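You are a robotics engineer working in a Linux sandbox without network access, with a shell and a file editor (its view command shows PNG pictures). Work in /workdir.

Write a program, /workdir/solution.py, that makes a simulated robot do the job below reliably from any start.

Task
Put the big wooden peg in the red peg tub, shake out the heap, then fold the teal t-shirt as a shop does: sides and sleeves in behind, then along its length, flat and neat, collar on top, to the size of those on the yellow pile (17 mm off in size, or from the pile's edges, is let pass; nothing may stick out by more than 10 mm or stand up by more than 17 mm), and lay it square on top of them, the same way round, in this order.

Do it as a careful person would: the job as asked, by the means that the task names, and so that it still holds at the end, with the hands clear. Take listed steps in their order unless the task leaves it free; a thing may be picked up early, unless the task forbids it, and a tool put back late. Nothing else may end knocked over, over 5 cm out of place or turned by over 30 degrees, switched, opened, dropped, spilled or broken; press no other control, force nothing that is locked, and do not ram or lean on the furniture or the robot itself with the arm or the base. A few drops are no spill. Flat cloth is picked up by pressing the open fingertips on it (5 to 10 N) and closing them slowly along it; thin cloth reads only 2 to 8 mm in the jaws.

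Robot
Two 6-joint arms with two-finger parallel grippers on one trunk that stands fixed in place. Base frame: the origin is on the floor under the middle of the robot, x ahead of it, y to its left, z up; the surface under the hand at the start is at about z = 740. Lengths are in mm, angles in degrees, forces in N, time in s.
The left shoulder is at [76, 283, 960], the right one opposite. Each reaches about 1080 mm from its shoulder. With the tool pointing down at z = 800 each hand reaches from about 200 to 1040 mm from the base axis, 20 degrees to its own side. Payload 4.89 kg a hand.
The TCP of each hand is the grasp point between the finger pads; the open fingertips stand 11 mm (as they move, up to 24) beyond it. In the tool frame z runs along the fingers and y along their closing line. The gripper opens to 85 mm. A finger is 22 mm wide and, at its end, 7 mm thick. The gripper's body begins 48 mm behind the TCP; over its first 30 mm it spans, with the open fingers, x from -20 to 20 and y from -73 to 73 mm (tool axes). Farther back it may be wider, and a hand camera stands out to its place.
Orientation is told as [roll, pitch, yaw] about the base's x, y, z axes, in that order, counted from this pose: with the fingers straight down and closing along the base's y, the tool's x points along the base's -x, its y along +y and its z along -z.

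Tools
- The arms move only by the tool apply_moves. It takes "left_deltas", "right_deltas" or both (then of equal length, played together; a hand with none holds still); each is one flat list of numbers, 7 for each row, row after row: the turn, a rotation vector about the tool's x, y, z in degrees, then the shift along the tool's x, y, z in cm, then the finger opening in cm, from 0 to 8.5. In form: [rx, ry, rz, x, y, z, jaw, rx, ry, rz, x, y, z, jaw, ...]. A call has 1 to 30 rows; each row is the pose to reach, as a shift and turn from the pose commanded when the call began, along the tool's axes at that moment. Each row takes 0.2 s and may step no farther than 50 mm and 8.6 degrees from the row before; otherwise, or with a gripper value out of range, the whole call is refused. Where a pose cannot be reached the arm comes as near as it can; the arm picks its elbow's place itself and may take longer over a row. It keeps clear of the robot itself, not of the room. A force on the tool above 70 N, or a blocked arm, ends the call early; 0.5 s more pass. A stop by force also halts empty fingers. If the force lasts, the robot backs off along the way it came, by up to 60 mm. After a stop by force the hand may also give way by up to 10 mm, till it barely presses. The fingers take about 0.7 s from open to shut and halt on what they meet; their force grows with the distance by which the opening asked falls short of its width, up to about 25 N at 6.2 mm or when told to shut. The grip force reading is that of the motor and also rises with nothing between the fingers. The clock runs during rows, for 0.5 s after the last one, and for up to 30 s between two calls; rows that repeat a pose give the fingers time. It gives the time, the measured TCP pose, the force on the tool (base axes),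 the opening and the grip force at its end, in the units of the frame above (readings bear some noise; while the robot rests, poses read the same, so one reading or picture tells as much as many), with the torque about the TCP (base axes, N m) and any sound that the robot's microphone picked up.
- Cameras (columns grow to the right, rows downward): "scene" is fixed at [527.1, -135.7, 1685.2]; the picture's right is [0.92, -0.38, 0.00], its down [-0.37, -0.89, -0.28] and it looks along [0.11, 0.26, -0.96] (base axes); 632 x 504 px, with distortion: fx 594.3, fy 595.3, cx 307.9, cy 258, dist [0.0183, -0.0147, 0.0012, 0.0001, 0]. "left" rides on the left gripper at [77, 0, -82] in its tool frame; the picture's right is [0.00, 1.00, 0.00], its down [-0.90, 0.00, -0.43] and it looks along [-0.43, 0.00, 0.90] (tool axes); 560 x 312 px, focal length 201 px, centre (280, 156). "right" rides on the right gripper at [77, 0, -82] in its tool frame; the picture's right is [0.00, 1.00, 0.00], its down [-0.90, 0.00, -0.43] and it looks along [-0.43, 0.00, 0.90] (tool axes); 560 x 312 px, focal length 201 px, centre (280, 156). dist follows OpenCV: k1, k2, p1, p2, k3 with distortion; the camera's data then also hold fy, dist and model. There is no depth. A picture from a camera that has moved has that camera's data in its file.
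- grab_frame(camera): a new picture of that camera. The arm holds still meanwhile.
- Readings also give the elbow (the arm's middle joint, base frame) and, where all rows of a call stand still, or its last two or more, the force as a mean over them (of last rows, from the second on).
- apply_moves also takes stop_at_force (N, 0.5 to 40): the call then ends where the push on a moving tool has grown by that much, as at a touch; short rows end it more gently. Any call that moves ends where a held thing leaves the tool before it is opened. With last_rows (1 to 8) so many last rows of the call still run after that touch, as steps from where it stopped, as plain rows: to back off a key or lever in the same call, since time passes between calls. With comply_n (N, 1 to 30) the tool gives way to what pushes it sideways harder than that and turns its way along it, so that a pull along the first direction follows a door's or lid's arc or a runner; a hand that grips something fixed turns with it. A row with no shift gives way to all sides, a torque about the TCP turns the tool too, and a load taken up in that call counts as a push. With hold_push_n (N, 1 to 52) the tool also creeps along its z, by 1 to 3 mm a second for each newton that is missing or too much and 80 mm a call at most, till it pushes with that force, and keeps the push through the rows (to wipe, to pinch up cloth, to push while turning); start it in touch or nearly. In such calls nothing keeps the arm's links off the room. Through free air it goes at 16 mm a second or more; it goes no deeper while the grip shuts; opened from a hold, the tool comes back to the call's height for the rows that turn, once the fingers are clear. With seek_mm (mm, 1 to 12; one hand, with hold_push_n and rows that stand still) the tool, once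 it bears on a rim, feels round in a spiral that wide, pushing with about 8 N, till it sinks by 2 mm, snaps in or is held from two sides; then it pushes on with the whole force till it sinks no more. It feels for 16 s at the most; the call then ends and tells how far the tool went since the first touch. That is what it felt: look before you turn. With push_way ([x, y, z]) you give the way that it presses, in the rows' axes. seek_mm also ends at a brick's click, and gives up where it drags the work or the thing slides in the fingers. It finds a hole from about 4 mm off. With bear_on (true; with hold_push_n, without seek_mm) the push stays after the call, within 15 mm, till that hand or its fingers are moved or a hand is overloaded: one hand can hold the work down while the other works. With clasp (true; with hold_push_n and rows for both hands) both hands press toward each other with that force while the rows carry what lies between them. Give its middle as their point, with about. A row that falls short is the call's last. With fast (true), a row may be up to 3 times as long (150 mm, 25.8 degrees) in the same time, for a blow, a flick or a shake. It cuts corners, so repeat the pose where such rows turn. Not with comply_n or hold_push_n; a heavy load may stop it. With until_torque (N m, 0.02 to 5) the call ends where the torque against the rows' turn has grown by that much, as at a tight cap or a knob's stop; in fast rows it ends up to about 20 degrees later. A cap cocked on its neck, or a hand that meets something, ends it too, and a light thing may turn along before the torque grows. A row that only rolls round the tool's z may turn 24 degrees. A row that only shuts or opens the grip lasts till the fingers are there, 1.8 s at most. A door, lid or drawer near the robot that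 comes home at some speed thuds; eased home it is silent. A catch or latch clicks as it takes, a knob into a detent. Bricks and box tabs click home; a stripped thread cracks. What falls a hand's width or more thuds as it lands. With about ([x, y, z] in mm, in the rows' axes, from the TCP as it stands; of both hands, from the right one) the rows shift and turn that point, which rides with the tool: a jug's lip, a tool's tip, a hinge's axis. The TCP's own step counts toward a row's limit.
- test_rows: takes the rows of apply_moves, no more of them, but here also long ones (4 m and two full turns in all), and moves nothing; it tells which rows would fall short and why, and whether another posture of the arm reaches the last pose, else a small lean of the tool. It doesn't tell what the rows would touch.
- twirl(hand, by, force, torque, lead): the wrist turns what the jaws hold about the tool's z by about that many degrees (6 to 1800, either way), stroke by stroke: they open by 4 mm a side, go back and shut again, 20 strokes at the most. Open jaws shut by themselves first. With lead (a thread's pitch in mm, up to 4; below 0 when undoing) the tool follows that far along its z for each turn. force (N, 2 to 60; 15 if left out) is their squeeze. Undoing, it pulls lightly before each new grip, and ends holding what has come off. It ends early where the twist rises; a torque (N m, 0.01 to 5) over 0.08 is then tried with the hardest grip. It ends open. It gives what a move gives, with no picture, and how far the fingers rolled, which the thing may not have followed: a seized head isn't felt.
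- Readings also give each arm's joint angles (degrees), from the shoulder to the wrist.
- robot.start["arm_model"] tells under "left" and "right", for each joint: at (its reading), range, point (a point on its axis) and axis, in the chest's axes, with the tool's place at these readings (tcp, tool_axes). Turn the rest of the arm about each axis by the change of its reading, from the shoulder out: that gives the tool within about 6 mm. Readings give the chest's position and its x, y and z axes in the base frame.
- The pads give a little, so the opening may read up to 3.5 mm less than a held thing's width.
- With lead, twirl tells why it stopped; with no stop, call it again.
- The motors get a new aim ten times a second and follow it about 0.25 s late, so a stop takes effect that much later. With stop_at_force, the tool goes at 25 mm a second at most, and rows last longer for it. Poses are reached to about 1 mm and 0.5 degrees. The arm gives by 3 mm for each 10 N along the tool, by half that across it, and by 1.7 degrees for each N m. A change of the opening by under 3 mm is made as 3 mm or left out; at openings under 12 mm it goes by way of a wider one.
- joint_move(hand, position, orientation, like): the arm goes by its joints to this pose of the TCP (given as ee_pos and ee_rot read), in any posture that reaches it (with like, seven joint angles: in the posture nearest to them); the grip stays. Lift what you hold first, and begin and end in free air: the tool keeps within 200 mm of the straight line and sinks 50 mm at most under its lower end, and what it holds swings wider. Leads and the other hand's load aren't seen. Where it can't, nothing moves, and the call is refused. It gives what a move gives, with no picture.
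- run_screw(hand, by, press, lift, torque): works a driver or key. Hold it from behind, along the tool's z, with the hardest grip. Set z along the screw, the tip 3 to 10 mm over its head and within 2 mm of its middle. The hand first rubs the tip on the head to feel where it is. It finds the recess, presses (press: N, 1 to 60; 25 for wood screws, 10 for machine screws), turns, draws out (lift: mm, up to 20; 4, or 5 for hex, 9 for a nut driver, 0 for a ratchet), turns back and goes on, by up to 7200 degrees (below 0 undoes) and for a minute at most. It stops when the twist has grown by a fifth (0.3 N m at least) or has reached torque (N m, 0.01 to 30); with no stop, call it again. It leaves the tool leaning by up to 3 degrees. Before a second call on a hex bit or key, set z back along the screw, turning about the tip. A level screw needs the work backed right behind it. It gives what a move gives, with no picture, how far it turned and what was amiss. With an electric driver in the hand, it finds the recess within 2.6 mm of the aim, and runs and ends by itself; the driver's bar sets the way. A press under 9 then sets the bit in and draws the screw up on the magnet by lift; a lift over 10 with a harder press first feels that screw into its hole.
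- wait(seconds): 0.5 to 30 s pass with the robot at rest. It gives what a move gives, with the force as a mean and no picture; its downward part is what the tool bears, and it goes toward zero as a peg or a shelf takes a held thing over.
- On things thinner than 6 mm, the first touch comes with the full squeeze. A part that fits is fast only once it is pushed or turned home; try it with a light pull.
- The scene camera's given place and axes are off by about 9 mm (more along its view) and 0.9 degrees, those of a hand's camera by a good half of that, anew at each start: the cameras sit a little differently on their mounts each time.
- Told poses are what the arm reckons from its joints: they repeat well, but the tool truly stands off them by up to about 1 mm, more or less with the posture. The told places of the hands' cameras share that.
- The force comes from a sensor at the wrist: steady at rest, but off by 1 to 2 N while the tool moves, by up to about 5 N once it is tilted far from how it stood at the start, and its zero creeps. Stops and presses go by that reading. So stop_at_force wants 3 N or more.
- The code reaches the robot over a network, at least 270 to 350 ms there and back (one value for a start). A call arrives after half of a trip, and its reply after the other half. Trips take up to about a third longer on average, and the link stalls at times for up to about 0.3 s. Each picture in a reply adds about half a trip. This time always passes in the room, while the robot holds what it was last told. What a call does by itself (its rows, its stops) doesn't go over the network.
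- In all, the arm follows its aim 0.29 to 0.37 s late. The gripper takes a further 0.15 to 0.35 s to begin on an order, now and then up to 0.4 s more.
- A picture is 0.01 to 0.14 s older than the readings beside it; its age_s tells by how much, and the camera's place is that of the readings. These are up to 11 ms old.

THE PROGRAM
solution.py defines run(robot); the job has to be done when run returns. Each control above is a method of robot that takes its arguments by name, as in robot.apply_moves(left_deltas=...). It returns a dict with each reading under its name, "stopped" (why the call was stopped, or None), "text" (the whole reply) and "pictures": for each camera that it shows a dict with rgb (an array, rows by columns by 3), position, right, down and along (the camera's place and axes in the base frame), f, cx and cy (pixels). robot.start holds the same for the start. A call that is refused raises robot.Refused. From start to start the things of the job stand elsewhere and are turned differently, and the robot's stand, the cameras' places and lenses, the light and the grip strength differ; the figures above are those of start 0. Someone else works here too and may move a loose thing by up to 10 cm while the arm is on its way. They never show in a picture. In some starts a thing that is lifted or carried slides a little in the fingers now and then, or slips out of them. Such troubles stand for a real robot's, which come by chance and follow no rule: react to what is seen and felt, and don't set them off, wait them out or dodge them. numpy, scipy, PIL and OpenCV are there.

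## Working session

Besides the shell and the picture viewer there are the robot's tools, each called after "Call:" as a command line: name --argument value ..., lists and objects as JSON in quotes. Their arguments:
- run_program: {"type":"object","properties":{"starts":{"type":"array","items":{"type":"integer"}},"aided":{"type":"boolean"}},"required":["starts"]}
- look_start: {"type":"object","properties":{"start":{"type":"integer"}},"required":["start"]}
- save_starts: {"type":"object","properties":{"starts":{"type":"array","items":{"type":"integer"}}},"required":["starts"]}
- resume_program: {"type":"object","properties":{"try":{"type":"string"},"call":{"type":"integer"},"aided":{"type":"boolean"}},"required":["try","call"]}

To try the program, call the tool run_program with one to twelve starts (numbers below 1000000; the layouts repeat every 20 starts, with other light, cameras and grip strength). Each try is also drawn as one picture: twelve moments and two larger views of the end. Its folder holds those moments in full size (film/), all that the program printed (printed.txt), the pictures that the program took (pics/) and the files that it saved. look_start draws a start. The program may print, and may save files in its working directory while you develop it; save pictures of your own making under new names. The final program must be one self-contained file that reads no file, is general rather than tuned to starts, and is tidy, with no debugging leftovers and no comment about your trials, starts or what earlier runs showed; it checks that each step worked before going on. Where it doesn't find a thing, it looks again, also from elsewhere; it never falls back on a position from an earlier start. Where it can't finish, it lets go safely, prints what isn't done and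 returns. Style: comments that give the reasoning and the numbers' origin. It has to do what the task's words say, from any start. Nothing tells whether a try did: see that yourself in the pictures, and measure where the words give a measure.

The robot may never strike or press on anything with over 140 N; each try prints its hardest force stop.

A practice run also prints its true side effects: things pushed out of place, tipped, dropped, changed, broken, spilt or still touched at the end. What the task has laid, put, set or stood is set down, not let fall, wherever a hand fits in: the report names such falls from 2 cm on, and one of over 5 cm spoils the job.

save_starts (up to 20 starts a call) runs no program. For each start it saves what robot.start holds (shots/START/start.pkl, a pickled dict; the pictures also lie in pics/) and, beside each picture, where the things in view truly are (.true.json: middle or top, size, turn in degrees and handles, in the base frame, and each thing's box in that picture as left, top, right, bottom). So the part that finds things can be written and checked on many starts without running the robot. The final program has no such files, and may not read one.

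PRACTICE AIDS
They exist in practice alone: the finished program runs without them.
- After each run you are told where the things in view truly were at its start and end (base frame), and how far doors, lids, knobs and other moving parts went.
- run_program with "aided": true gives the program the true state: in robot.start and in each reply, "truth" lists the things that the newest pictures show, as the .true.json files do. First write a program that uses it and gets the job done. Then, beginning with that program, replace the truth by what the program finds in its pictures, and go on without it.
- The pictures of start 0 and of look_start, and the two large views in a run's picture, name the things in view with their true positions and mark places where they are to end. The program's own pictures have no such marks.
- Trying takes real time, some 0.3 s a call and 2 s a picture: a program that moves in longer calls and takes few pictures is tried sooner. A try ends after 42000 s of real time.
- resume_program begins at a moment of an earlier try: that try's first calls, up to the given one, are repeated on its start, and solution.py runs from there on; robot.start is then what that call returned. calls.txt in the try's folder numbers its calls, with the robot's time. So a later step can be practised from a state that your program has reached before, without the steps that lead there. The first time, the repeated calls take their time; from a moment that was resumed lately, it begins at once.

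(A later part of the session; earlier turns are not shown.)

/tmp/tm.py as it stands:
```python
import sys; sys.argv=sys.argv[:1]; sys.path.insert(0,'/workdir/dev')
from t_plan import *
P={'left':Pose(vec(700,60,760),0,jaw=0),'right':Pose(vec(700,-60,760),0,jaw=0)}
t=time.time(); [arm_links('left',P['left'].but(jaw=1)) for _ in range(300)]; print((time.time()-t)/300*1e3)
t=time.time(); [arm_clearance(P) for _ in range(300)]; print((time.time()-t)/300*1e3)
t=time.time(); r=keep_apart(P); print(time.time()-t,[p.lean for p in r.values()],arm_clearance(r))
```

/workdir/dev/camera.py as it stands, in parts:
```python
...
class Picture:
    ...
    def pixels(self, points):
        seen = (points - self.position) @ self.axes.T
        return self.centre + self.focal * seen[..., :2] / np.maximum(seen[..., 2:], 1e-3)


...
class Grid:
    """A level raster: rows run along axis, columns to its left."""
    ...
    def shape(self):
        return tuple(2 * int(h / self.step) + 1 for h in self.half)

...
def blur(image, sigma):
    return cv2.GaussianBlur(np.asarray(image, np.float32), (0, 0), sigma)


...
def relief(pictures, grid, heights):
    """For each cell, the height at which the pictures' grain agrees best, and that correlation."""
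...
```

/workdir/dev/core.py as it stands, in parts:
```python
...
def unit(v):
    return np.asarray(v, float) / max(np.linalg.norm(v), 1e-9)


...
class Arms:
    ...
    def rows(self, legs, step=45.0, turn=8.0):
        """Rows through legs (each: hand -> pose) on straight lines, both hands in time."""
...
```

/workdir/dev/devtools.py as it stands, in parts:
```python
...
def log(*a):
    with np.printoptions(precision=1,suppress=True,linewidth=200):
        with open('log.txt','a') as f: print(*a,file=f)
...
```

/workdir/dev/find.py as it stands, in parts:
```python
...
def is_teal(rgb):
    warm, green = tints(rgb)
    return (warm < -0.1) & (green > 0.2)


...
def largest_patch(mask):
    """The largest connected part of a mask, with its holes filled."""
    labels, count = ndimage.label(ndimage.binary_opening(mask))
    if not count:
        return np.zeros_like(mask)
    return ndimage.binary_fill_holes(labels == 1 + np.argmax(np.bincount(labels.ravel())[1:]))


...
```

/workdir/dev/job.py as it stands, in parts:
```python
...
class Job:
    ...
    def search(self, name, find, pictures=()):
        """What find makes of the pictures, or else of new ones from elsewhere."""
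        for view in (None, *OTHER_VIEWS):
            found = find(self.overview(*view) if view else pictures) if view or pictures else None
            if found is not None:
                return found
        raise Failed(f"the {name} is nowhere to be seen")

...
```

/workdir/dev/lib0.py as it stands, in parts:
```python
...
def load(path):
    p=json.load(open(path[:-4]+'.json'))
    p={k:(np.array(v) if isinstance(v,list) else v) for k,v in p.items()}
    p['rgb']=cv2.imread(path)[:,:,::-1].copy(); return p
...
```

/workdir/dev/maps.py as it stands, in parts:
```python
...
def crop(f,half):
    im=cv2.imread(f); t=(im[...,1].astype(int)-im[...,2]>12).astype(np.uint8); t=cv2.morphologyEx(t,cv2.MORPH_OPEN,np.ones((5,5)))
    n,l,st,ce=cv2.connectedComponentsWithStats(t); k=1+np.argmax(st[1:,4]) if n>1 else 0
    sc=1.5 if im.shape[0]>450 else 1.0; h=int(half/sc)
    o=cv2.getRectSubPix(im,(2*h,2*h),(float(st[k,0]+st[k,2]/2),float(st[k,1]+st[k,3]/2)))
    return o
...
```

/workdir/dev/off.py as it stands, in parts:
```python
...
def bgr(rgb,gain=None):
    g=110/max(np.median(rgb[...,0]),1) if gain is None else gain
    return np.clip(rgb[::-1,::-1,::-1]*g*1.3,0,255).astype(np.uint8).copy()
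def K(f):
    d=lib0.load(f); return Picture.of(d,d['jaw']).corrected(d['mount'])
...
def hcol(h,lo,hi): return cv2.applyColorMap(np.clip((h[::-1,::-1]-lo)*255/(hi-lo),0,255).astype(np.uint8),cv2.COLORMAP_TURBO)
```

```bash
cd /workdir; cat dev/vs.py; cat dev/ms.py; ls runs/023_start320 | head -150 | tr '\n' ' '
```

```text
# vs.py PRE [starts]: all on-pile looks (ortho picture + height map), in order
import sys; sys.path.insert(0,'/workdir/dev')
exec(open('/workdir/dev/off.py').read())
pre=sys.argv[1]; ss=sys.argv[2].split(',') if len(sys.argv)>2 and sys.argv[2] else [r.split('start')[-1] for r in sorted(glob.glob(f'/workdir/runs/{pre}_start*'))]
tiles=[]
for s in ss:
    run=f'/workdir/runs/{pre}_start{s}'
    al=sorted(glob.glob(f'{run}/[0-9]*_first_*.png'),key=lambda f:int(f.split('/')[-1].split('_')[0]))
    groups=[]; 
    for f in al:
        n=int(f.split('/')[-1].split('_')[0])
        if groups and n==groups[-1][-1][0]+1: groups[-1].append((n,f))
        else: groups.append([(n,f)])
    for k,gr in enumerate(groups):
        fs=[f for _,f in gr[:4]]
        if len(fs)<4: continue
        pics=[K(f) for f in fs]; pos=np.array([p.position[:2] for p in pics]); ax=unit(pos[1]-pos[0]+pos[2]-pos[3])
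        g=Grid(pos.mean(0),(138,120),800,1.5,ax); h,q=relief(pics,g,np.arange(789,862,2.))
        rgb=np.zeros(g.shape+(3,)); hh=np.where(q>0.45,h,805); P3=np.dstack([g.places,blur(ndimage.median_filter(hh,9),3)])
        d=np.array([np.linalg.norm(P3[...,:2]-p.position[:2],axis=2) for p in pics]).argmin(0)
        for j,p in enumerate(pics):
            px=p.pixels(P3).astype(np.float32); v=cv2.remap(p.rgb,px[...,0],px[...,1],cv2.INTER_LINEAR); rgb[d==j]=v[d==j]
        t=(json.load(open(fs[-1][:-3]+'json')).get('tee') or {}).get('top_z',791)-791
        teal=largest_patch(is_teal(rgb.astype(np.float32))); a=hcol(h-791,0,60); a[~teal|(q<0.4)]//=4
        im=np.vstack([bgr(rgb,1.0),a[::2,::2].repeat(2,1)[:,:a.shape[1]]]); im=cv2.resize(im,None,fx=1.35,fy=1.35); cv2.putText(im,'%s.%d top %d/%d'%(s,k,t,np.median(h[teal])-791),(3,14),0,0.5,(0,255,255),1); tiles.append(im)
n=6
cv2.imwrite('/workdir/v/a.png',np.vstack([np.hstack(tiles[i:i+n]+[tiles[0]*0]*(n-len(tiles[i:i+n]) if len(tiles)>n else 0)) for i in range(0,len(tiles),n)]))
# ms.py PRE starts pattern half width cols: all maps that match, in order
import sys,glob,os,re,cv2,numpy as np; sys.path.insert(0,'/workdir/dev')
from maps import crop
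pre,ss,pat,half,w,n=sys.argv[1],sys.argv[2].split(','),sys.argv[3],int(sys.argv[4]),int(sys.argv[5]),int(sys.argv[6]); T=[]
for s in ss:
    for f in sorted(glob.glob(f'/workdir/runs/{pre}_start{s}/map*.png'),key=lambda f:int(os.path.basename(f)[3:].split('_')[0])):
        if re.search(pat,os.path.basename(f)):
            im=cv2.resize(crop(f,half),(w,w),interpolation=cv2.INTER_CUBIC); cv2.putText(im,s+' '+os.path.basename(f)[3:-4],(3,12),0,0.4,(0,255,255),1); T.append(im)
    if len(sys.argv)>7: T+=[T[0]*0]*(-len(T)%n)
T+=[T[0]*0]*(-len(T)%n)
cv2.imwrite('/workdir/v/a.png',np.vstack([np.hstack(T[i:i+n]) for i in range(0,len(T),n)]))
01_survey_left.json 01_survey_left.png 02_survey_right.json 02_survey_right.png 03_survey_left.json 03_survey_left.png 04_survey_right.json 04_survey_right.png 05_survey_left.json 05_survey_left.png 06_survey_right.json 06_survey_right.png 07_survey_left.json 07_survey_left.png 08_survey_right.json 08_survey_right.png 09_survey_right.json 09_survey_right.png 10_survey_left.json 10_survey_left.png 11_survey_left.json 11_survey_left.png 12_survey_left.json 12_survey_left.png 13_survey_left.json 13_survey_left.png 14_spread_left.json 14_spread_left.png 15_spread_right.json 15_spread_right.png 16_spread_left.json 16_spread_left.png 17_spread_right.json 17_spread_right.png 18_spread_left.json 18_spread_left.png 19_spread_right.json 19_spread_right.png 20_spread_left.json 20_spread_left.png 21_spread_right.json 21_spread_right.png 22_sides_left.json 22_sides_left.png 23_sides_right.json 23_sides_right.png 24_sides_left.json 24_sides_left.png 25_sides_right.json 25_sides_right.png 26_across_left.json 26_across_left.png 27_across_right.json 27_across_right.png 28_across_right.json 28_across_right.png 29_pinch_left.json 29_pinch_left.png 30_pinch_right.json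 30_pinch_right.png 31_hang_left.json 31_hang_left.png 32_hang_right.json 32_hang_right.png 33_page_left.json 33_page_left.png 34_page_right.json 34_page_right.png 35_laid_left.json 35_laid_left.png 36_laid_right.json 36_laid_right.png 37_first_right.json 37_first_right.png 38_first_right.json 38_first_right.png 39_first_right.json 39_first_right.png 40_first_right.json 40_first_right.png 41_first_right.json 41_first_right.png 42_first_right.json 42_first_right.png 43_first_right.json 43_first_right.png 44_first_right.json 44_first_right.png 45_first_left.json 45_first_left.png 46_first_right.json 46_first_right.png 47_spread_right.json 47_spread_right.png 48_spread_right.json 48_spread_right.png 49_spread_right.json 49_spread_right.png 50_spread_right.json 50_spread_right.png 51_spread_left.json 51_spread_left.png 52_spread_right.json 52_spread_right.png 53_spread_left.json 53_spread_left.png 54_spread_right.json 54_spread_right.png 55_spread_left.json 55_spread_left.png 56_spread_right.json 56_spread_right.png 57_spread_left.json 57_spread_left.png 58_spread_right.json 58_spread_right.png 59_spread_left.json 59_spread_left.png 60_spread_right.json 60_spread_right.png 61_spread_left.json 61_spread_left.png 62_spread_right.json 62_spread_right.png 63_sides_left.json 63_sides_left.png 64_sides_right.json 64_sides_right.png 65_sides_left.json 65_sides_left.png 66_sides_right.json 66_sides_right.png 67_across_left.json 67_across_left.png 68_across_right.json 68_across_right.png 69_across_right.json 69_across_right.png 70_pinch_left.json 70_pinch_left.png 71_pinch_right.json 71_pinch_right.png 72_hang_left.json 72_hang_left.png 73_hang_right.json 73_hang_right.png 74_page_left.json 74_page_left.png 75_page_right.json 75_page_right.png 
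```

View /workdir/runs/023_start320/film.png

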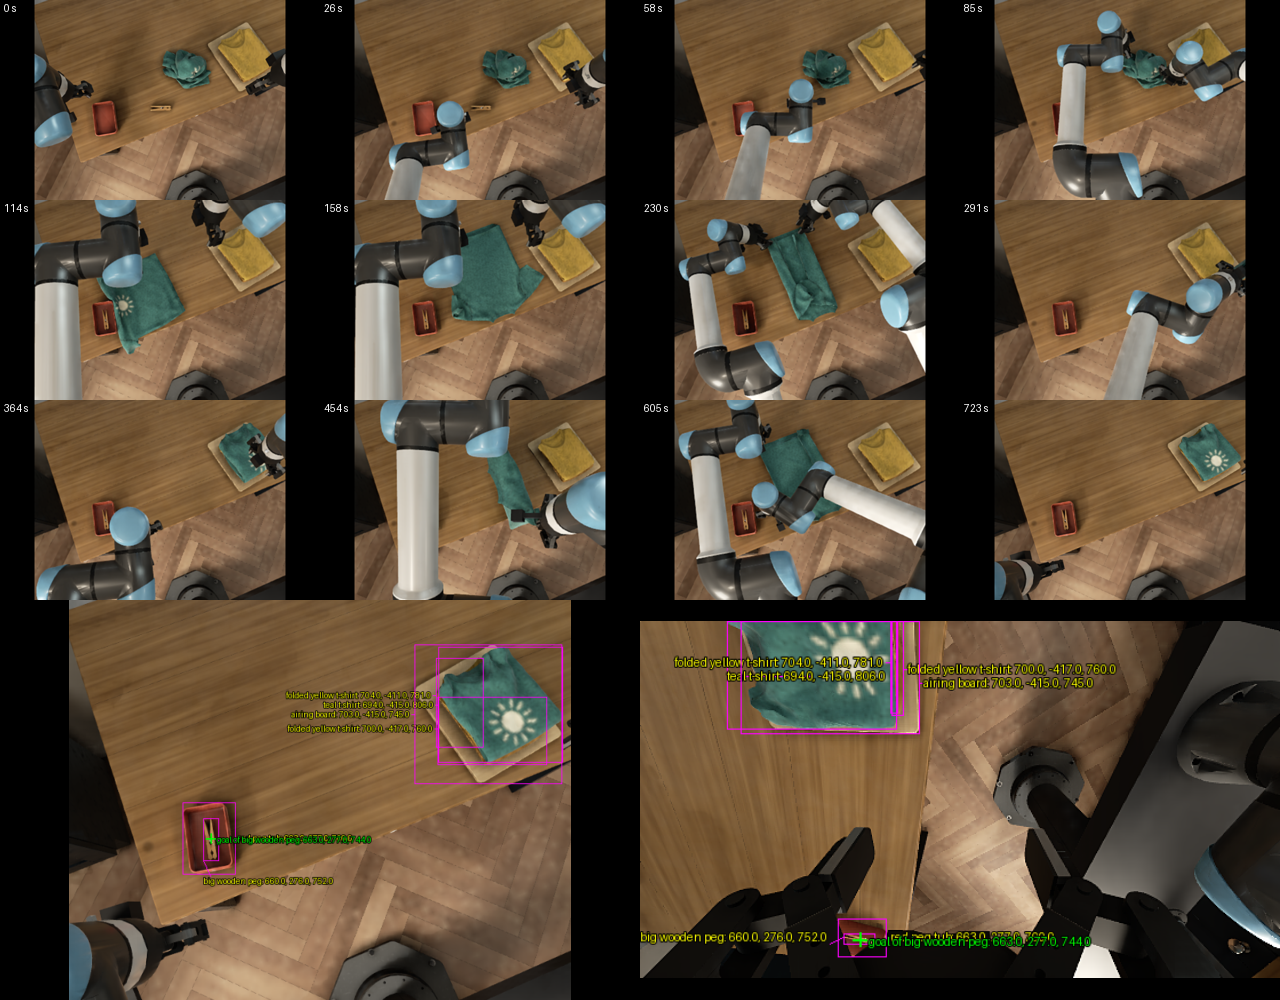

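```bash
cd /workdir; cat > dev/vs.py <<'EOF'
# vs.py PRE [starts] [pick]: on-pile looks (ortho picture + height map), in order; pick = e.g. -1 for the last only
import sys; sys.path.insert(0,'/workdir/dev')
exec(open('/workdir/dev/off.py').read())
pre=sys.argv[1]; ss=sys.argv[2].split(',') if len(sys.argv)>2 and sys.argv[2] else [r.split('start')[-1] for r in sorted(glob.glob(f'/workdir/runs/{pre}_start*'))]
pick=[int(x) for x in sys.argv[3].split(',')] if len(sys.argv)>3 else None
tiles=[]
for s in ss:
    run=f'/workdir/runs/{pre}_start{s}'
    al=sorted(glob.glob(f'{run}/[0-9]*_first_right.png'),key=lambda f:int(f.split('/')[-1].split('_')[0]))
    al=[f for f in al if abs(json.load(open(f[:-3]+'json'))['position'][2]-1111)<12]
    groups=[al[i:i+4] for i in range(0,len(al)-3,4)]
    for k,fs in enumerate(groups):
        if pick and k not in pick and k-len(groups) not in pick: continue
        pics=[K(f) for f in fs]; pos=np.array([p.position[:2] for p in pics]); ax=unit(pos[1]-pos[0]+pos[2]-pos[3])
        g=Grid(pos.mean(0),(138,120),800,1.5,ax); h,q=relief(pics,g,np.arange(789,862,2.))
        rgb=np.zeros(g.shape+(3,)); hh=np.where(q>0.45,h,805); P3=np.dstack([g.places,blur(ndimage.median_filter(hh,9),3)])
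        d=np.array([np.linalg.norm(P3[...,:2]-p.position[:2],axis=2) for p in pics]).argmin(0)
        for j,p in enumerate(pics):
            px=p.pixels(P3).astype(np.float32); v=cv2.remap(p.rgb,px[...,0],px[...,1],cv2.INTER_LINEAR); rgb[d==j]=v[d==j]
        t=(json.load(open(fs[-1][:-3]+'json')).get('tee') or {}).get('top_z',791)-791
        teal=largest_patch(is_teal(rgb.astype(np.float32))); a=hcol(h-791,0,60); a[~teal|(q<0.4)]//=4
        im=np.vstack([bgr(rgb,1.0),a[::2,::2].repeat(2,1)[:,:a.shape[1]]]); im=cv2.resize(im,None,fx=1.35,fy=1.35); cv2.putText(im,'%s.%d top %d/%d'%(s,k,t,np.median(h[teal])-791),(3,14),0,0.5,(0,255,255),1); tiles.append(im)
n=6
cv2.imwrite('/workdir/v/a.png',np.vstack([np.hstack(tiles[i:i+n]+[tiles[0]*0]*(n-len(tiles[i:i+n]) if len(tiles)>n else 0)) for i in range(0,len(tiles),n)]))
EOF
python3 dev/vs.py 023 "" 0,2
```

```text
(no output)
```

View /workdir/v/a.png

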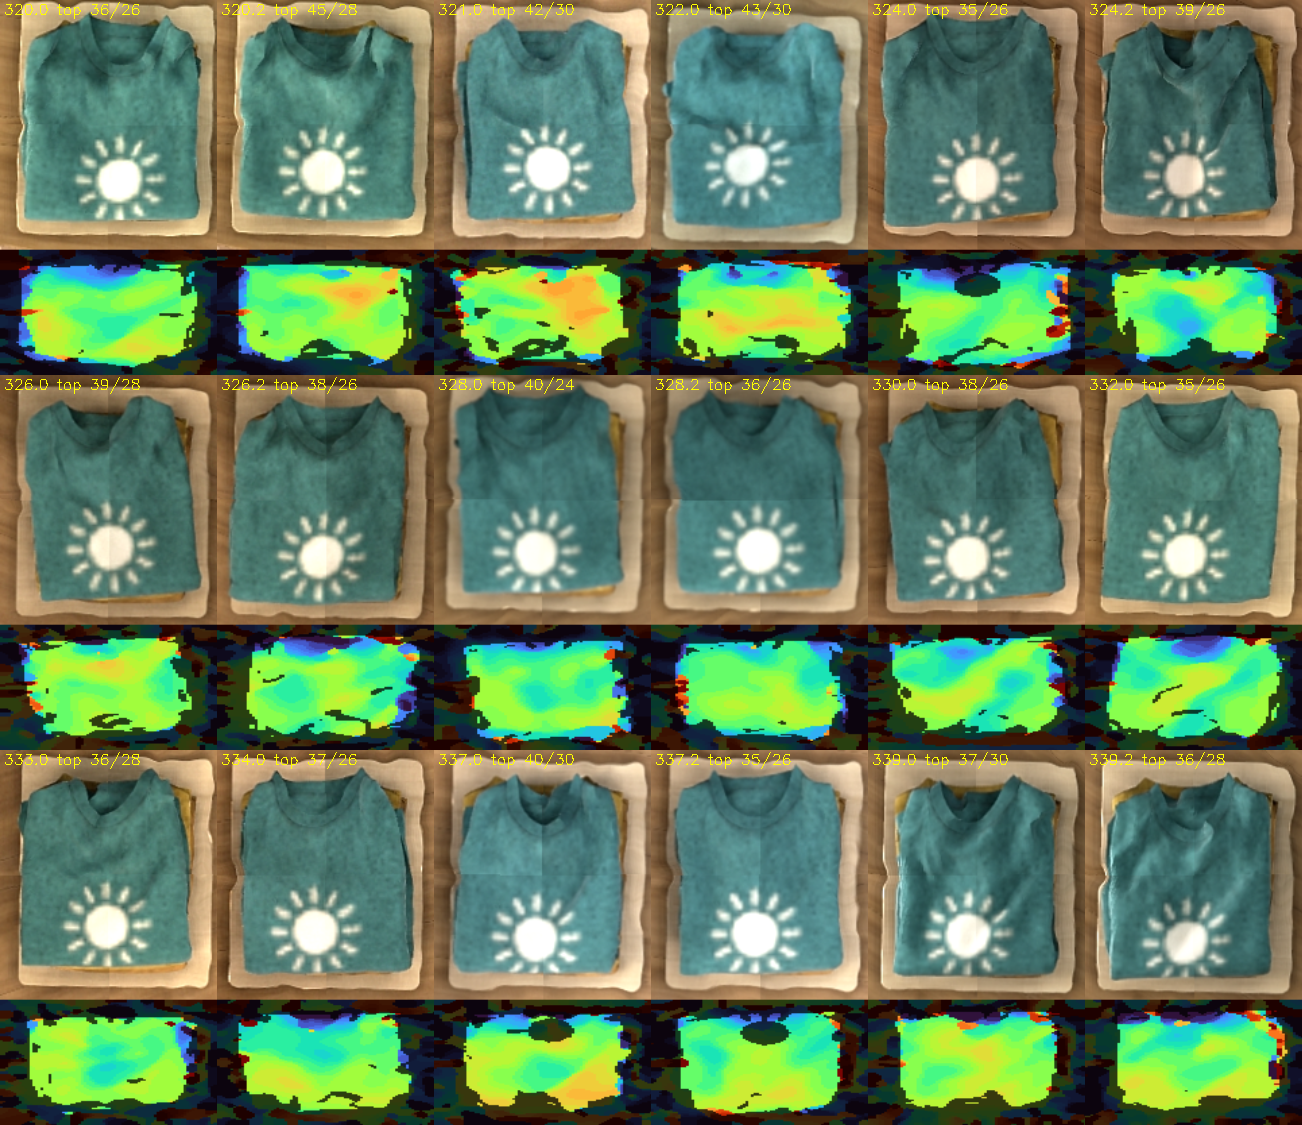

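```bash
cd /workdir; for s in 320 321 322 324 330 333 334 339; do echo == $s; awk '/forced at/{f=1} f' runs/023_start$s/log.txt | grep -E '^(flat\?|hem |MISHAP|taut)' | sed -E 's/Box\(centre=array\(\[([^]]*)\]\), axis=array\(\[([^]]*)\]\).*width=(np.float64\()?([0-9]+)[^ ]*( top=[^ ]*)?/B(\1;\2;w\4)/' | cut -c1-190; done | head -130
```

```text
== 320
MISHAP forced at pile
hem None print 1731.0 counts False 0 0 [1.  0.2]
taut at 141
hem B(629.5, -23.9; 1. , -0.1;w283) print 2009.25 counts False 1 0 [-1. -0.]
taut at 307
flat? 441 [[160.0, 160.0, 159.0, 159.0, 161.0, 161.0, 159.0], [154.0, 154.0, 157.0, 157.0, 159.0, 159.0, 160.0]] [209. 176.] 0.2 -0.3
hem B(972.1, -50.5;-1.,  0.;w310) print 0.0 counts True 0 0 [-1. -0.]
taut at 421
hem None print 0.0 counts False 0 0 [ 0. -1.]
taut at 316
hem B(1030.1,  -38.1;-1. , -0.1;w306) print 0.0 counts False 1 0 [-1. -0.]
taut at 314
flat? 435 [[158.0, 156.0, 156.0, 156.0, 155.0, 155.0, 157.0], [158.0, 160.0, 160.0, 160.0, 161.0, 161.0, 162.0]] [209. 194.] 3.0 1.4
taut at 166
== 321
MISHAP forced at pile
hem None print 1798.0 counts False 0 0 [ 1.  -0.2]
taut at 159
hem None print 1235.25 counts False 1 0 [-1. -0.]
taut at 314
hem B(838.7, 241.6;-0.2, -1. ;w291) print 0.0 counts False 2 0 [-1. -0.]
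taut at 344
hem B(617.2, 232.3; 0.2, -1. ;w286) print 0.0 counts False 0 0 [ 0. -1.]
taut at 315
hem None print 0.0 counts True 0 0 [-1. -0.]
taut at 310
hem B(978. ,  53.7;-1.,  0.;w276) print 1872.0 counts False 1 0 [-1. -0.]
taut at 448
hem B(650.5, -92.3;0.1, 1. ;w297) print 1876.5 counts False 0 0 [ 0. -1.]
taut at 308
== 322
MISHAP forced at strip
hem None print 0.0 counts False 0 0 [1. 0.]
taut at 198
hem None print 0.0 counts False 1 0 [-1. -0.]
taut at 203
hem None print 1746.0 counts False 2 0 [-1. -0.]
taut at 261
hem B(860. ,  66.5;-1., -0.;w262) print 0.0 counts False 3 0 [-1. -0.]
taut at 279
flat? 433 [[149.0, 147.0, 145.0, 142.0, 138.0, 136.0, 137.0], [156.0, 157.0, 159.0, 161.0, 160.0, 158.0, 155.0]] [200. 175.] 4.0 3.6
hem B(829.4,  79.8;-1. , -0.1;w272) print 0.0 counts True 0 0 [-1. -0.]
taut at 413
hem None print 0.0 counts False 0 0 [ 0. -1.]
hem B( 653.8, -102.1;-0.1,  1. ;w273) print 0.0 counts False 0 1 [ 0. -1.]
taut at 290
flat? 409 [[147.0, 146.0, 146.0, 147.0, 146.0, 147.0, 153.0], [156.0, 157.0, 157.0, 158.0, 155.0, 153.0, 153.0]] [206. 190.] 0.9 1.3
taut at 158
== 324
MISHAP forced at pile
hem None print 1901.0 counts False 0 0 [0.9 0.4]
taut at 146
hem None print 1788.75 counts False 1 0 [-1. -0.]
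taut at 280
hem B(1030.3,   73.2;-1., -0.;w262) print 0.0 counts False 2 0 [-1. -0.]
taut at 274
flat? 428 [[141.0, 142.0, 143.0, 145.0, 144.0, 146.0, 145.0], [146.0, 144.0, 145.0, 145.0, 147.0, 149.0, 147.0]] [187. 168.] 0.5 1.4
hem B(968.8,  63.5;-1., -0.;w276) print 0.0 counts True 0 0 [-1. -0.]
taut at 391
hem B( 694. , -101.1;0.1, 1. ;w261) print 0.0 counts False 0 0 [ 0. -1.]
taut at 315
flat? 429 [[148.0, 149.0, 148.0, 147.0, 146.0, 144.0, 146.0], [156.0, 159.0, 161.0, 162.0, 161.0, 161.0, 154.0]] [199. 184.] 8.9 6.0
taut at 136
taut at 143
== 330
MISHAP forced at pile
hem None print 1847.0 counts False 0 0 [1. 0.]
taut at 151
MISHAP the cloth slipped out of a hand
hem None print 74.25 counts False 0 0 [-1. -0.]
taut at 317
hem B(759.3, -21.2;-0.,  1.;w305) print 0.0 counts False 1 0 [-1. -0.]
taut at 315
hem B(871.5, 144.9;-1., -0.;w306) print 0.0 counts True 0 0 [-1. -0.]
taut at 317
hem B(563.9, 157.4; 1., -0.;w312) print 1721.25 counts False 0 0 [-1. -0.]
taut at 312
flat? 433 [[157.0, 157.0, 159.0, 159.0, 159.0, 159.0, 158.0], [144.0, 143.0, 143.0, 145.0, 148.0, 151.0, 155.0]] [185. 217.] -2.0 -2.3
== 333
MISHAP forced at pile
hem None print 1731.0 counts False 0 0 [ 0.9 -0.3]
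taut at 146
hem None print 1008.0 counts False 1 0 [-1. -0.]
hem None print 940.5 counts False 1 1 [-1. -0.]
taut at 286
hem B(856.8, -30.6;-1.,  0.;w283) print 74.25 counts False 2 0 [-1. -0.]
taut at 316
hem B(601.3,  51. ; 1. , -0.3;w281) print 85.5 counts True 0 0 [-1. -0.]
taut at 316
hem B(646.4,  55. ; 0.9, -0.3;w279) print 58.5 counts False 0 0 [-1. -0.]
taut at 316
hem B(650.4,  63.3; 0.9, -0.4;w280) print 45.0 counts False 0 0 [-1. -0.]
taut at 377
== 334
MISHAP forced at pile
hem None print 1907.0 counts False 0 0 [ 1.  -0.1]
taut at 138
hem None print 1075.5 counts False 1 0 [-1. -0.]
taut at 276
hem B(925.3, 107.9;-1. ,  0.1;w260) print 0.0 counts False 2 0 [-1. -0.]
taut at 280
flat? 426 [[155.0, 156.0, 156.0, 156.0, 155.0, 152.0, 151.0], [141.0, 142.0, 142.0, 142.0, 143.0, 145.0, 147.0]] [193. 154.] -0.2 0.1
hem B(859.9,  95. ;-1., -0.;w294) print 0.0 counts True 0 0 [-1. -0.]
taut at 369
hem B(617.3, -65.9;-0.,  1.;w304) print 0.0 counts False 0 0 [ 0. -1.]
taut at 316
flat? 416 [[154.0, 154.0, 154.0, 153.0, 153.0, 152.0, 150.0], [153.0, 153.0, 152.0, 150.0, 152.0, 152.0, 158.0]] [204. 178.] 3.1 2.5
hem B(866.7, 101.9;-1., -0.;w311) print 0.0 counts True 0 0 [-1. -0.]
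taut at 402
hem B(645.1, -82.3;-0.1,  1. ;w305) print 0.0 counts False 0 0 [ 0. -1.]
taut at 314
flat? 429 [[156.0, 157.0, 156.0, 157.0, 156.0, 156.0, 154.0], [156.0, 157.0, 157.0, 157.0, 156.0, 157.0, 159.0]] [208. 192.] -1.4 -0.7
== 339
MISHAP forced at pile
hem None print 1810.0 counts False 0 0 [0.8 0.5]
taut at 131
hem B(641.8,  61.3;1. , 0.1;w251) print 1741.5 counts False 1 0 [-1. -0.]
taut at 251
flat? 437 [[149.0, 146.0, 143.0, 141.0, 140.0, 136.0, 134.0], [139.0, 140.0, 142.0, 143.0, 142.0, 140.0, 137.0]] [207. 124.] 6.9 3.9
hem B(972. ,  68.2;-1. , -0.1;w264) print 0.0 counts True 0 0 [-1. -0.]
taut at 317
hem None print 0.0 counts False 0 0 [-1. -0.]
taut at 233
hem B(618.7,   1. ;0.8, 0.5;w304) print 1622.25 counts False 1 0 [-1. -0.]
taut at 307
flat? 438 [[160.0, 160.0, 160.0, 159.0, 159.0, 157.0, 155.0], [161.0, 161.0, 160.0, 161.0, 161.0, 161.0, 162.0]] [222. 236.] -2.3 -3.8
taut at 148
taut at 156
```

```bash
cd /workdir; cat > dev/rs.py <<'EOF'
# rs.py PRE starts [w]: the spread maps after the first restart, a row for each start
import sys,glob,os,re,cv2,numpy as np; sys.path.insert(0,'/workdir/dev')
from maps import crop
pre,ss=sys.argv[1],sys.argv[2].split(','); w=int(sys.argv[3]) if len(sys.argv)>3 else 190; rows=[]
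for s in ss:
    fs=sorted(glob.glob(f'/workdir/runs/{pre}_start{s}/map*.png'),key=lambda f:int(os.path.basename(f)[3:].split('_')[0]))
    k=[i for i,f in enumerate(fs) if 'sides' in f][0]; T=[]
    for f in fs[k:]:
        if 'spread' in f:
            im=cv2.resize(crop(f,210),(w,w),interpolation=cv2.INTER_AREA); cv2.putText(im,s+' '+os.path.basename(f)[3:5],(3,12),0,0.4,(0,255,255),1); T.append(im)
    rows.append(T)
n=max(map(len,rows))
cv2.imwrite('/workdir/v/a.png',np.vstack([np.hstack(T+[T[0]*0]*(n-len(T))) for T in rows]))
EOF
python3 dev/rs.py 023 320,321,322,324,330,333,334,339 200
```

```text
(no output)
```

View /workdir/v/a.png

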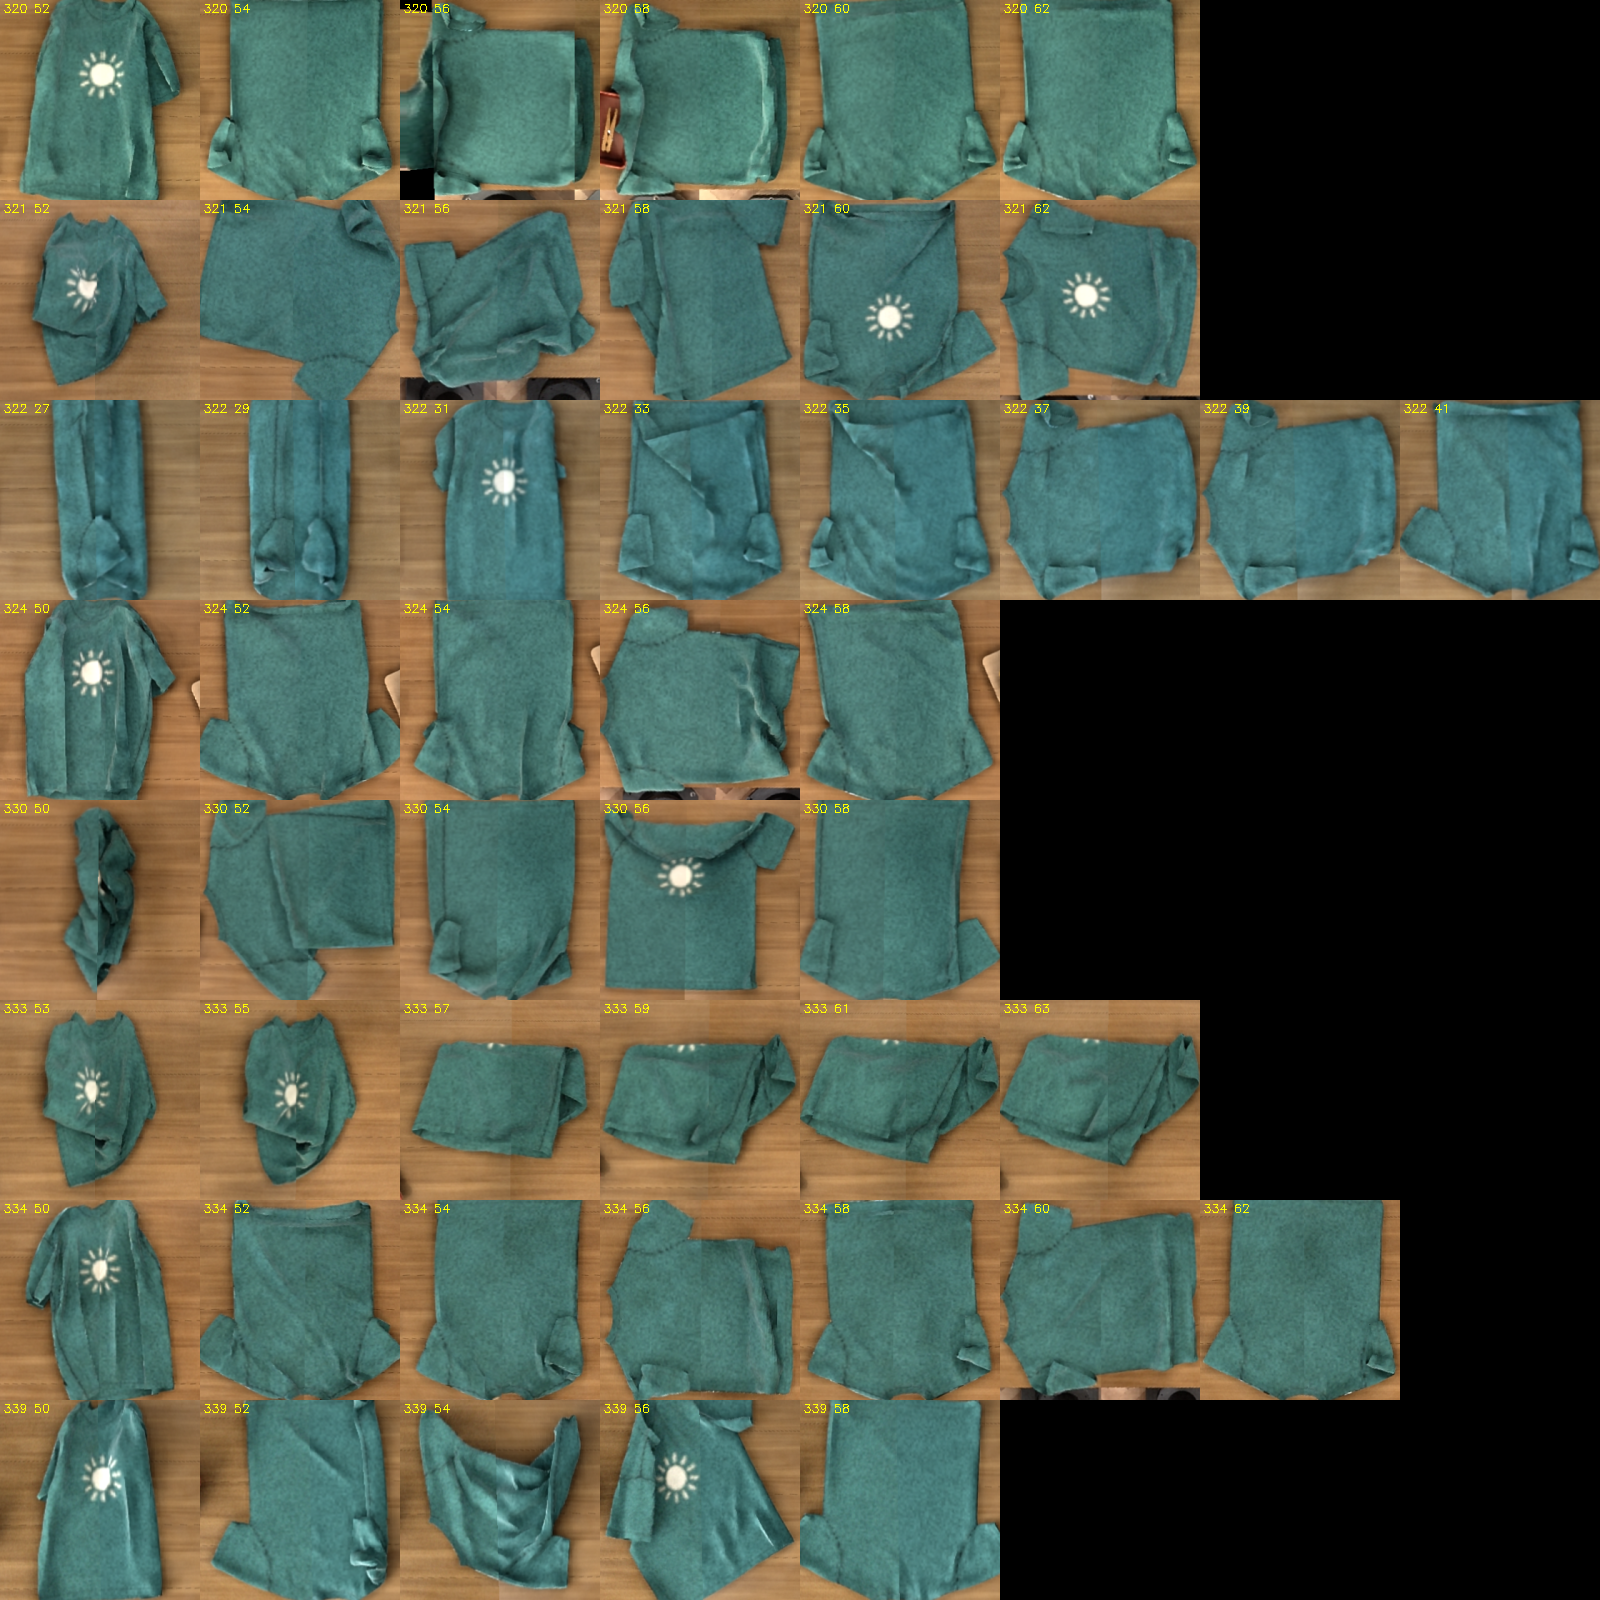

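```bash
cd /workdir; cat dev/tm.py; python3 - <<'EOF'
import glob,re,numpy as np,json
R=[]
for run in sorted(glob.glob('/workdir/runs/023_start*')):
    sm=False
    for l in open(run+'/log.txt'):
        if l.startswith('VARIANT'): adv=int(l.split()[1]); sm=False
        if l.startswith('smoothed'): sm=True
        if l.startswith('look') and '{' in l: T=eval(l[l.index('{'):])
        if l.startswith('VERDICT'):
            a=[np.array(x.split(),float) for x in re.findall(r'\[([^\],]*)\]',l)[:3]]; turn=float(re.search(r'turn (\S+)',l)[1])
            R.append([adv,sm,*a[0],*(a[1]+a[2])/2,turn])
            if not sm and len(R)<8: print(run[-3:],a[0],T['corners'],T['top_z'])
R=np.array(R)
for adv in (8,17):
  for sm in (0,1):
    q=R[(R[:,0]==adv)&(R[:,1]==sm)]; print(adv,sm,len(q),'L W du dv turn',q[:,2:].mean(0).round(1),q[:,2:].std(0).round(1))
print(R[R[:,1]==0][:,[0,4,5,6]].round(1).tolist())
f=glob.glob('/workdir/shots/0/pics/*scene*.true.json')[0]
for t in json.load(open(f)) if isinstance(json.load(open(f)),list) else json.load(open(f))['things']:
    if 'shirt' in t['name']: print(t)
EOF
```

```text
# tm.py PRE: true marks (hem corners, sleeve ends, neck) in the shirt's frame at flat, strip, packet, pile
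import sys,glob,re,numpy as np
for run in sorted(glob.glob(f'/workdir/runs/{sys.argv[1]}_start*')):
    L=open(run+'/log.txt').read().split('\n'); T=None; out=[]; st=''; pile=None; fr=None
    def marks(T,c,ax,shift=0):
        lf=np.array([-ax[1],ax[0]]); f=lambda p:(round((np.array(p[:2])-c)@ax+shift),round((np.array(p[:2])-c)@lf),round(p[2]-(791 if shift else 740)))
        h=sorted(map(f,T['own_corners'][:2]),key=lambda p:-p[1]); s=sorted(map(f,T['own_corners'][2:]),key=lambda p:-p[1])
        return ('hem %s %s slv %s %s neck %s top %d'%(*h,*s,f(T['neck']),T['top_z']-(791 if shift else 740))).replace(', ',',')
    line=[l for l in L if l.startswith('survey')][0]; m=re.findall(r'centre=array\(\[([^\]]*)\]\), axis=array\(\[([^\]]*)\]\)',line)[2]; pc=np.array(m[0].split(','),float); pa=np.array(m[1].split(','),float); pa/=np.linalg.norm(pa)
    for i,l in enumerate(L):
        if l.startswith('look') and '{' in l: T=eval(l[l.index('{'):])
        if l.startswith('profile'):
            m=re.match(r'profile \[([^\]]*)\] (\S+)',l); c=np.array(m[1].split(),float); a=np.radians(float(m[2])); ax=np.array([np.cos(a),np.sin(a)])
        if l.startswith('strip'): out.append('  '+l+' '+marks(T,c,ax))
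        if l.startswith('packet'): out.append('  '+l+' '+marks(T,c,ax))
        if l.startswith('VERDICT'):
            far=float(re.findall(r'\[([^\]]*)\]',l)[1].split()[0]); out.append('  pile '+re.findall(r'\[[^\]]*\]',l)[0]+' '+marks(T,pc,-pa,far))
    print(run[-3:],*out,sep='\n')
320 [228.5 197.6] [[811.0, -477.0, 811.0], [772.0, -307.0, 799.0], [575.0, -334.0, 800.0], [610.0, -520.0, 811.0]] 827.0
320 [223.5 195. ] [[802.0, -487.0, 817.0], [777.0, -309.0, 800.0], [586.0, -334.0, 798.0], [609.0, -518.0, 808.0]] 836.0
321 [223.2 188.3] [[791.0, -306.0, 819.0], [598.0, -257.0, 799.0], [569.0, -440.0, 796.0], [762.0, -461.0, 809.0]] 833.0
322 [228.3 200.4] [[674.0, -386.0, 818.0], [623.0, -224.0, 799.0], [429.0, -266.0, 809.0], [477.0, -443.0, 808.0]] 834.0
8 0 8 L W du dv turn [222.1 188.8   1.1   3.7   0.5] [5.  3.9 2.  3.7 2. ]
8 1 4 L W du dv turn [2.244e+02 1.870e+02 4.700e+00 3.100e+00 2.000e-01] [3.4 2.5 1.8 3.4 2.2]
17 0 10 L W du dv turn [227.9 189.1   2.    2.4   1.6] [4.4 6.5 2.  4.9 2.8]
17 1 8 L W du dv turn [231.  191.5   4.9   1.5   1.6] [5.2 6.5 2.5 4.6 3. ]
[[17.0, 1.0, 1.0, -1.0], [8.0, -1.2, 0.5, -0.0], [8.0, 3.5, 1.5, 3.6], [17.0, 1.5, 4.8, 0.8], [17.0, 1.2, 9.5, 1.2], [8.0, -1.6, 7.0, 2.5], [17.0, 4.0, -5.5, 6.2], [8.0, 0.8, 8.5, -2.6], [17.0, 4.8, 1.0, 3.6], [8.0, 2.3, -1.5, 1.3], [17.0, -2.0, 8.0, 6.0], [17.0, 2.9, 3.6, -3.1], [8.0, 4.5, 7.0, 1.7], [17.0, 2.9, -6.0, 1.9], [8.0, 0.4, 6.5, -2.2], [17.0, 3.5, 2.0, 0.9], [8.0, 0.0, 0.0, -0.3], [17.0, 0.0, 6.0, -0.3]]
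{'name': 'teal t-shirt', 'centre': [741.0, -142.0, 772.0], 'corners': [[858.0, -95.0, 748.0], [785.0, -44.0, 742.0], [641.0, -213.0, 743.0], [689.0, -243.0, 743.0]], 'top_z': 851.0, 'own_corners': [[745.0, -221.0, 741.0], [736.0, -149.0, 741.0], [839.0, -93.0, 741.0], [664.0, -197.0, 741.0]], 'lies_open': 0.2, 'neck': [763.0, -58.0, 745.0], 'box': [379, 314, 501, 427]}
{'name': 'folded yellow t-shirt', 'centre': [703.0, -410.0, 781.0], 'size': [189.0, 229.0, 21.0], 'yaw': -80.0, 'tilt': 0, 'foot_top_z': [771.0, 791.0], 'box': [533, 500, 549, 520]}
{'name': 'folded yellow t-shirt', 'centre': [699.0, -417.0, 760.0], 'size': [189.0, 229.0, 21.0], 'yaw': -83.0, 'tilt': 0, 'foot_top_z': [750.0, 771.0]}
```

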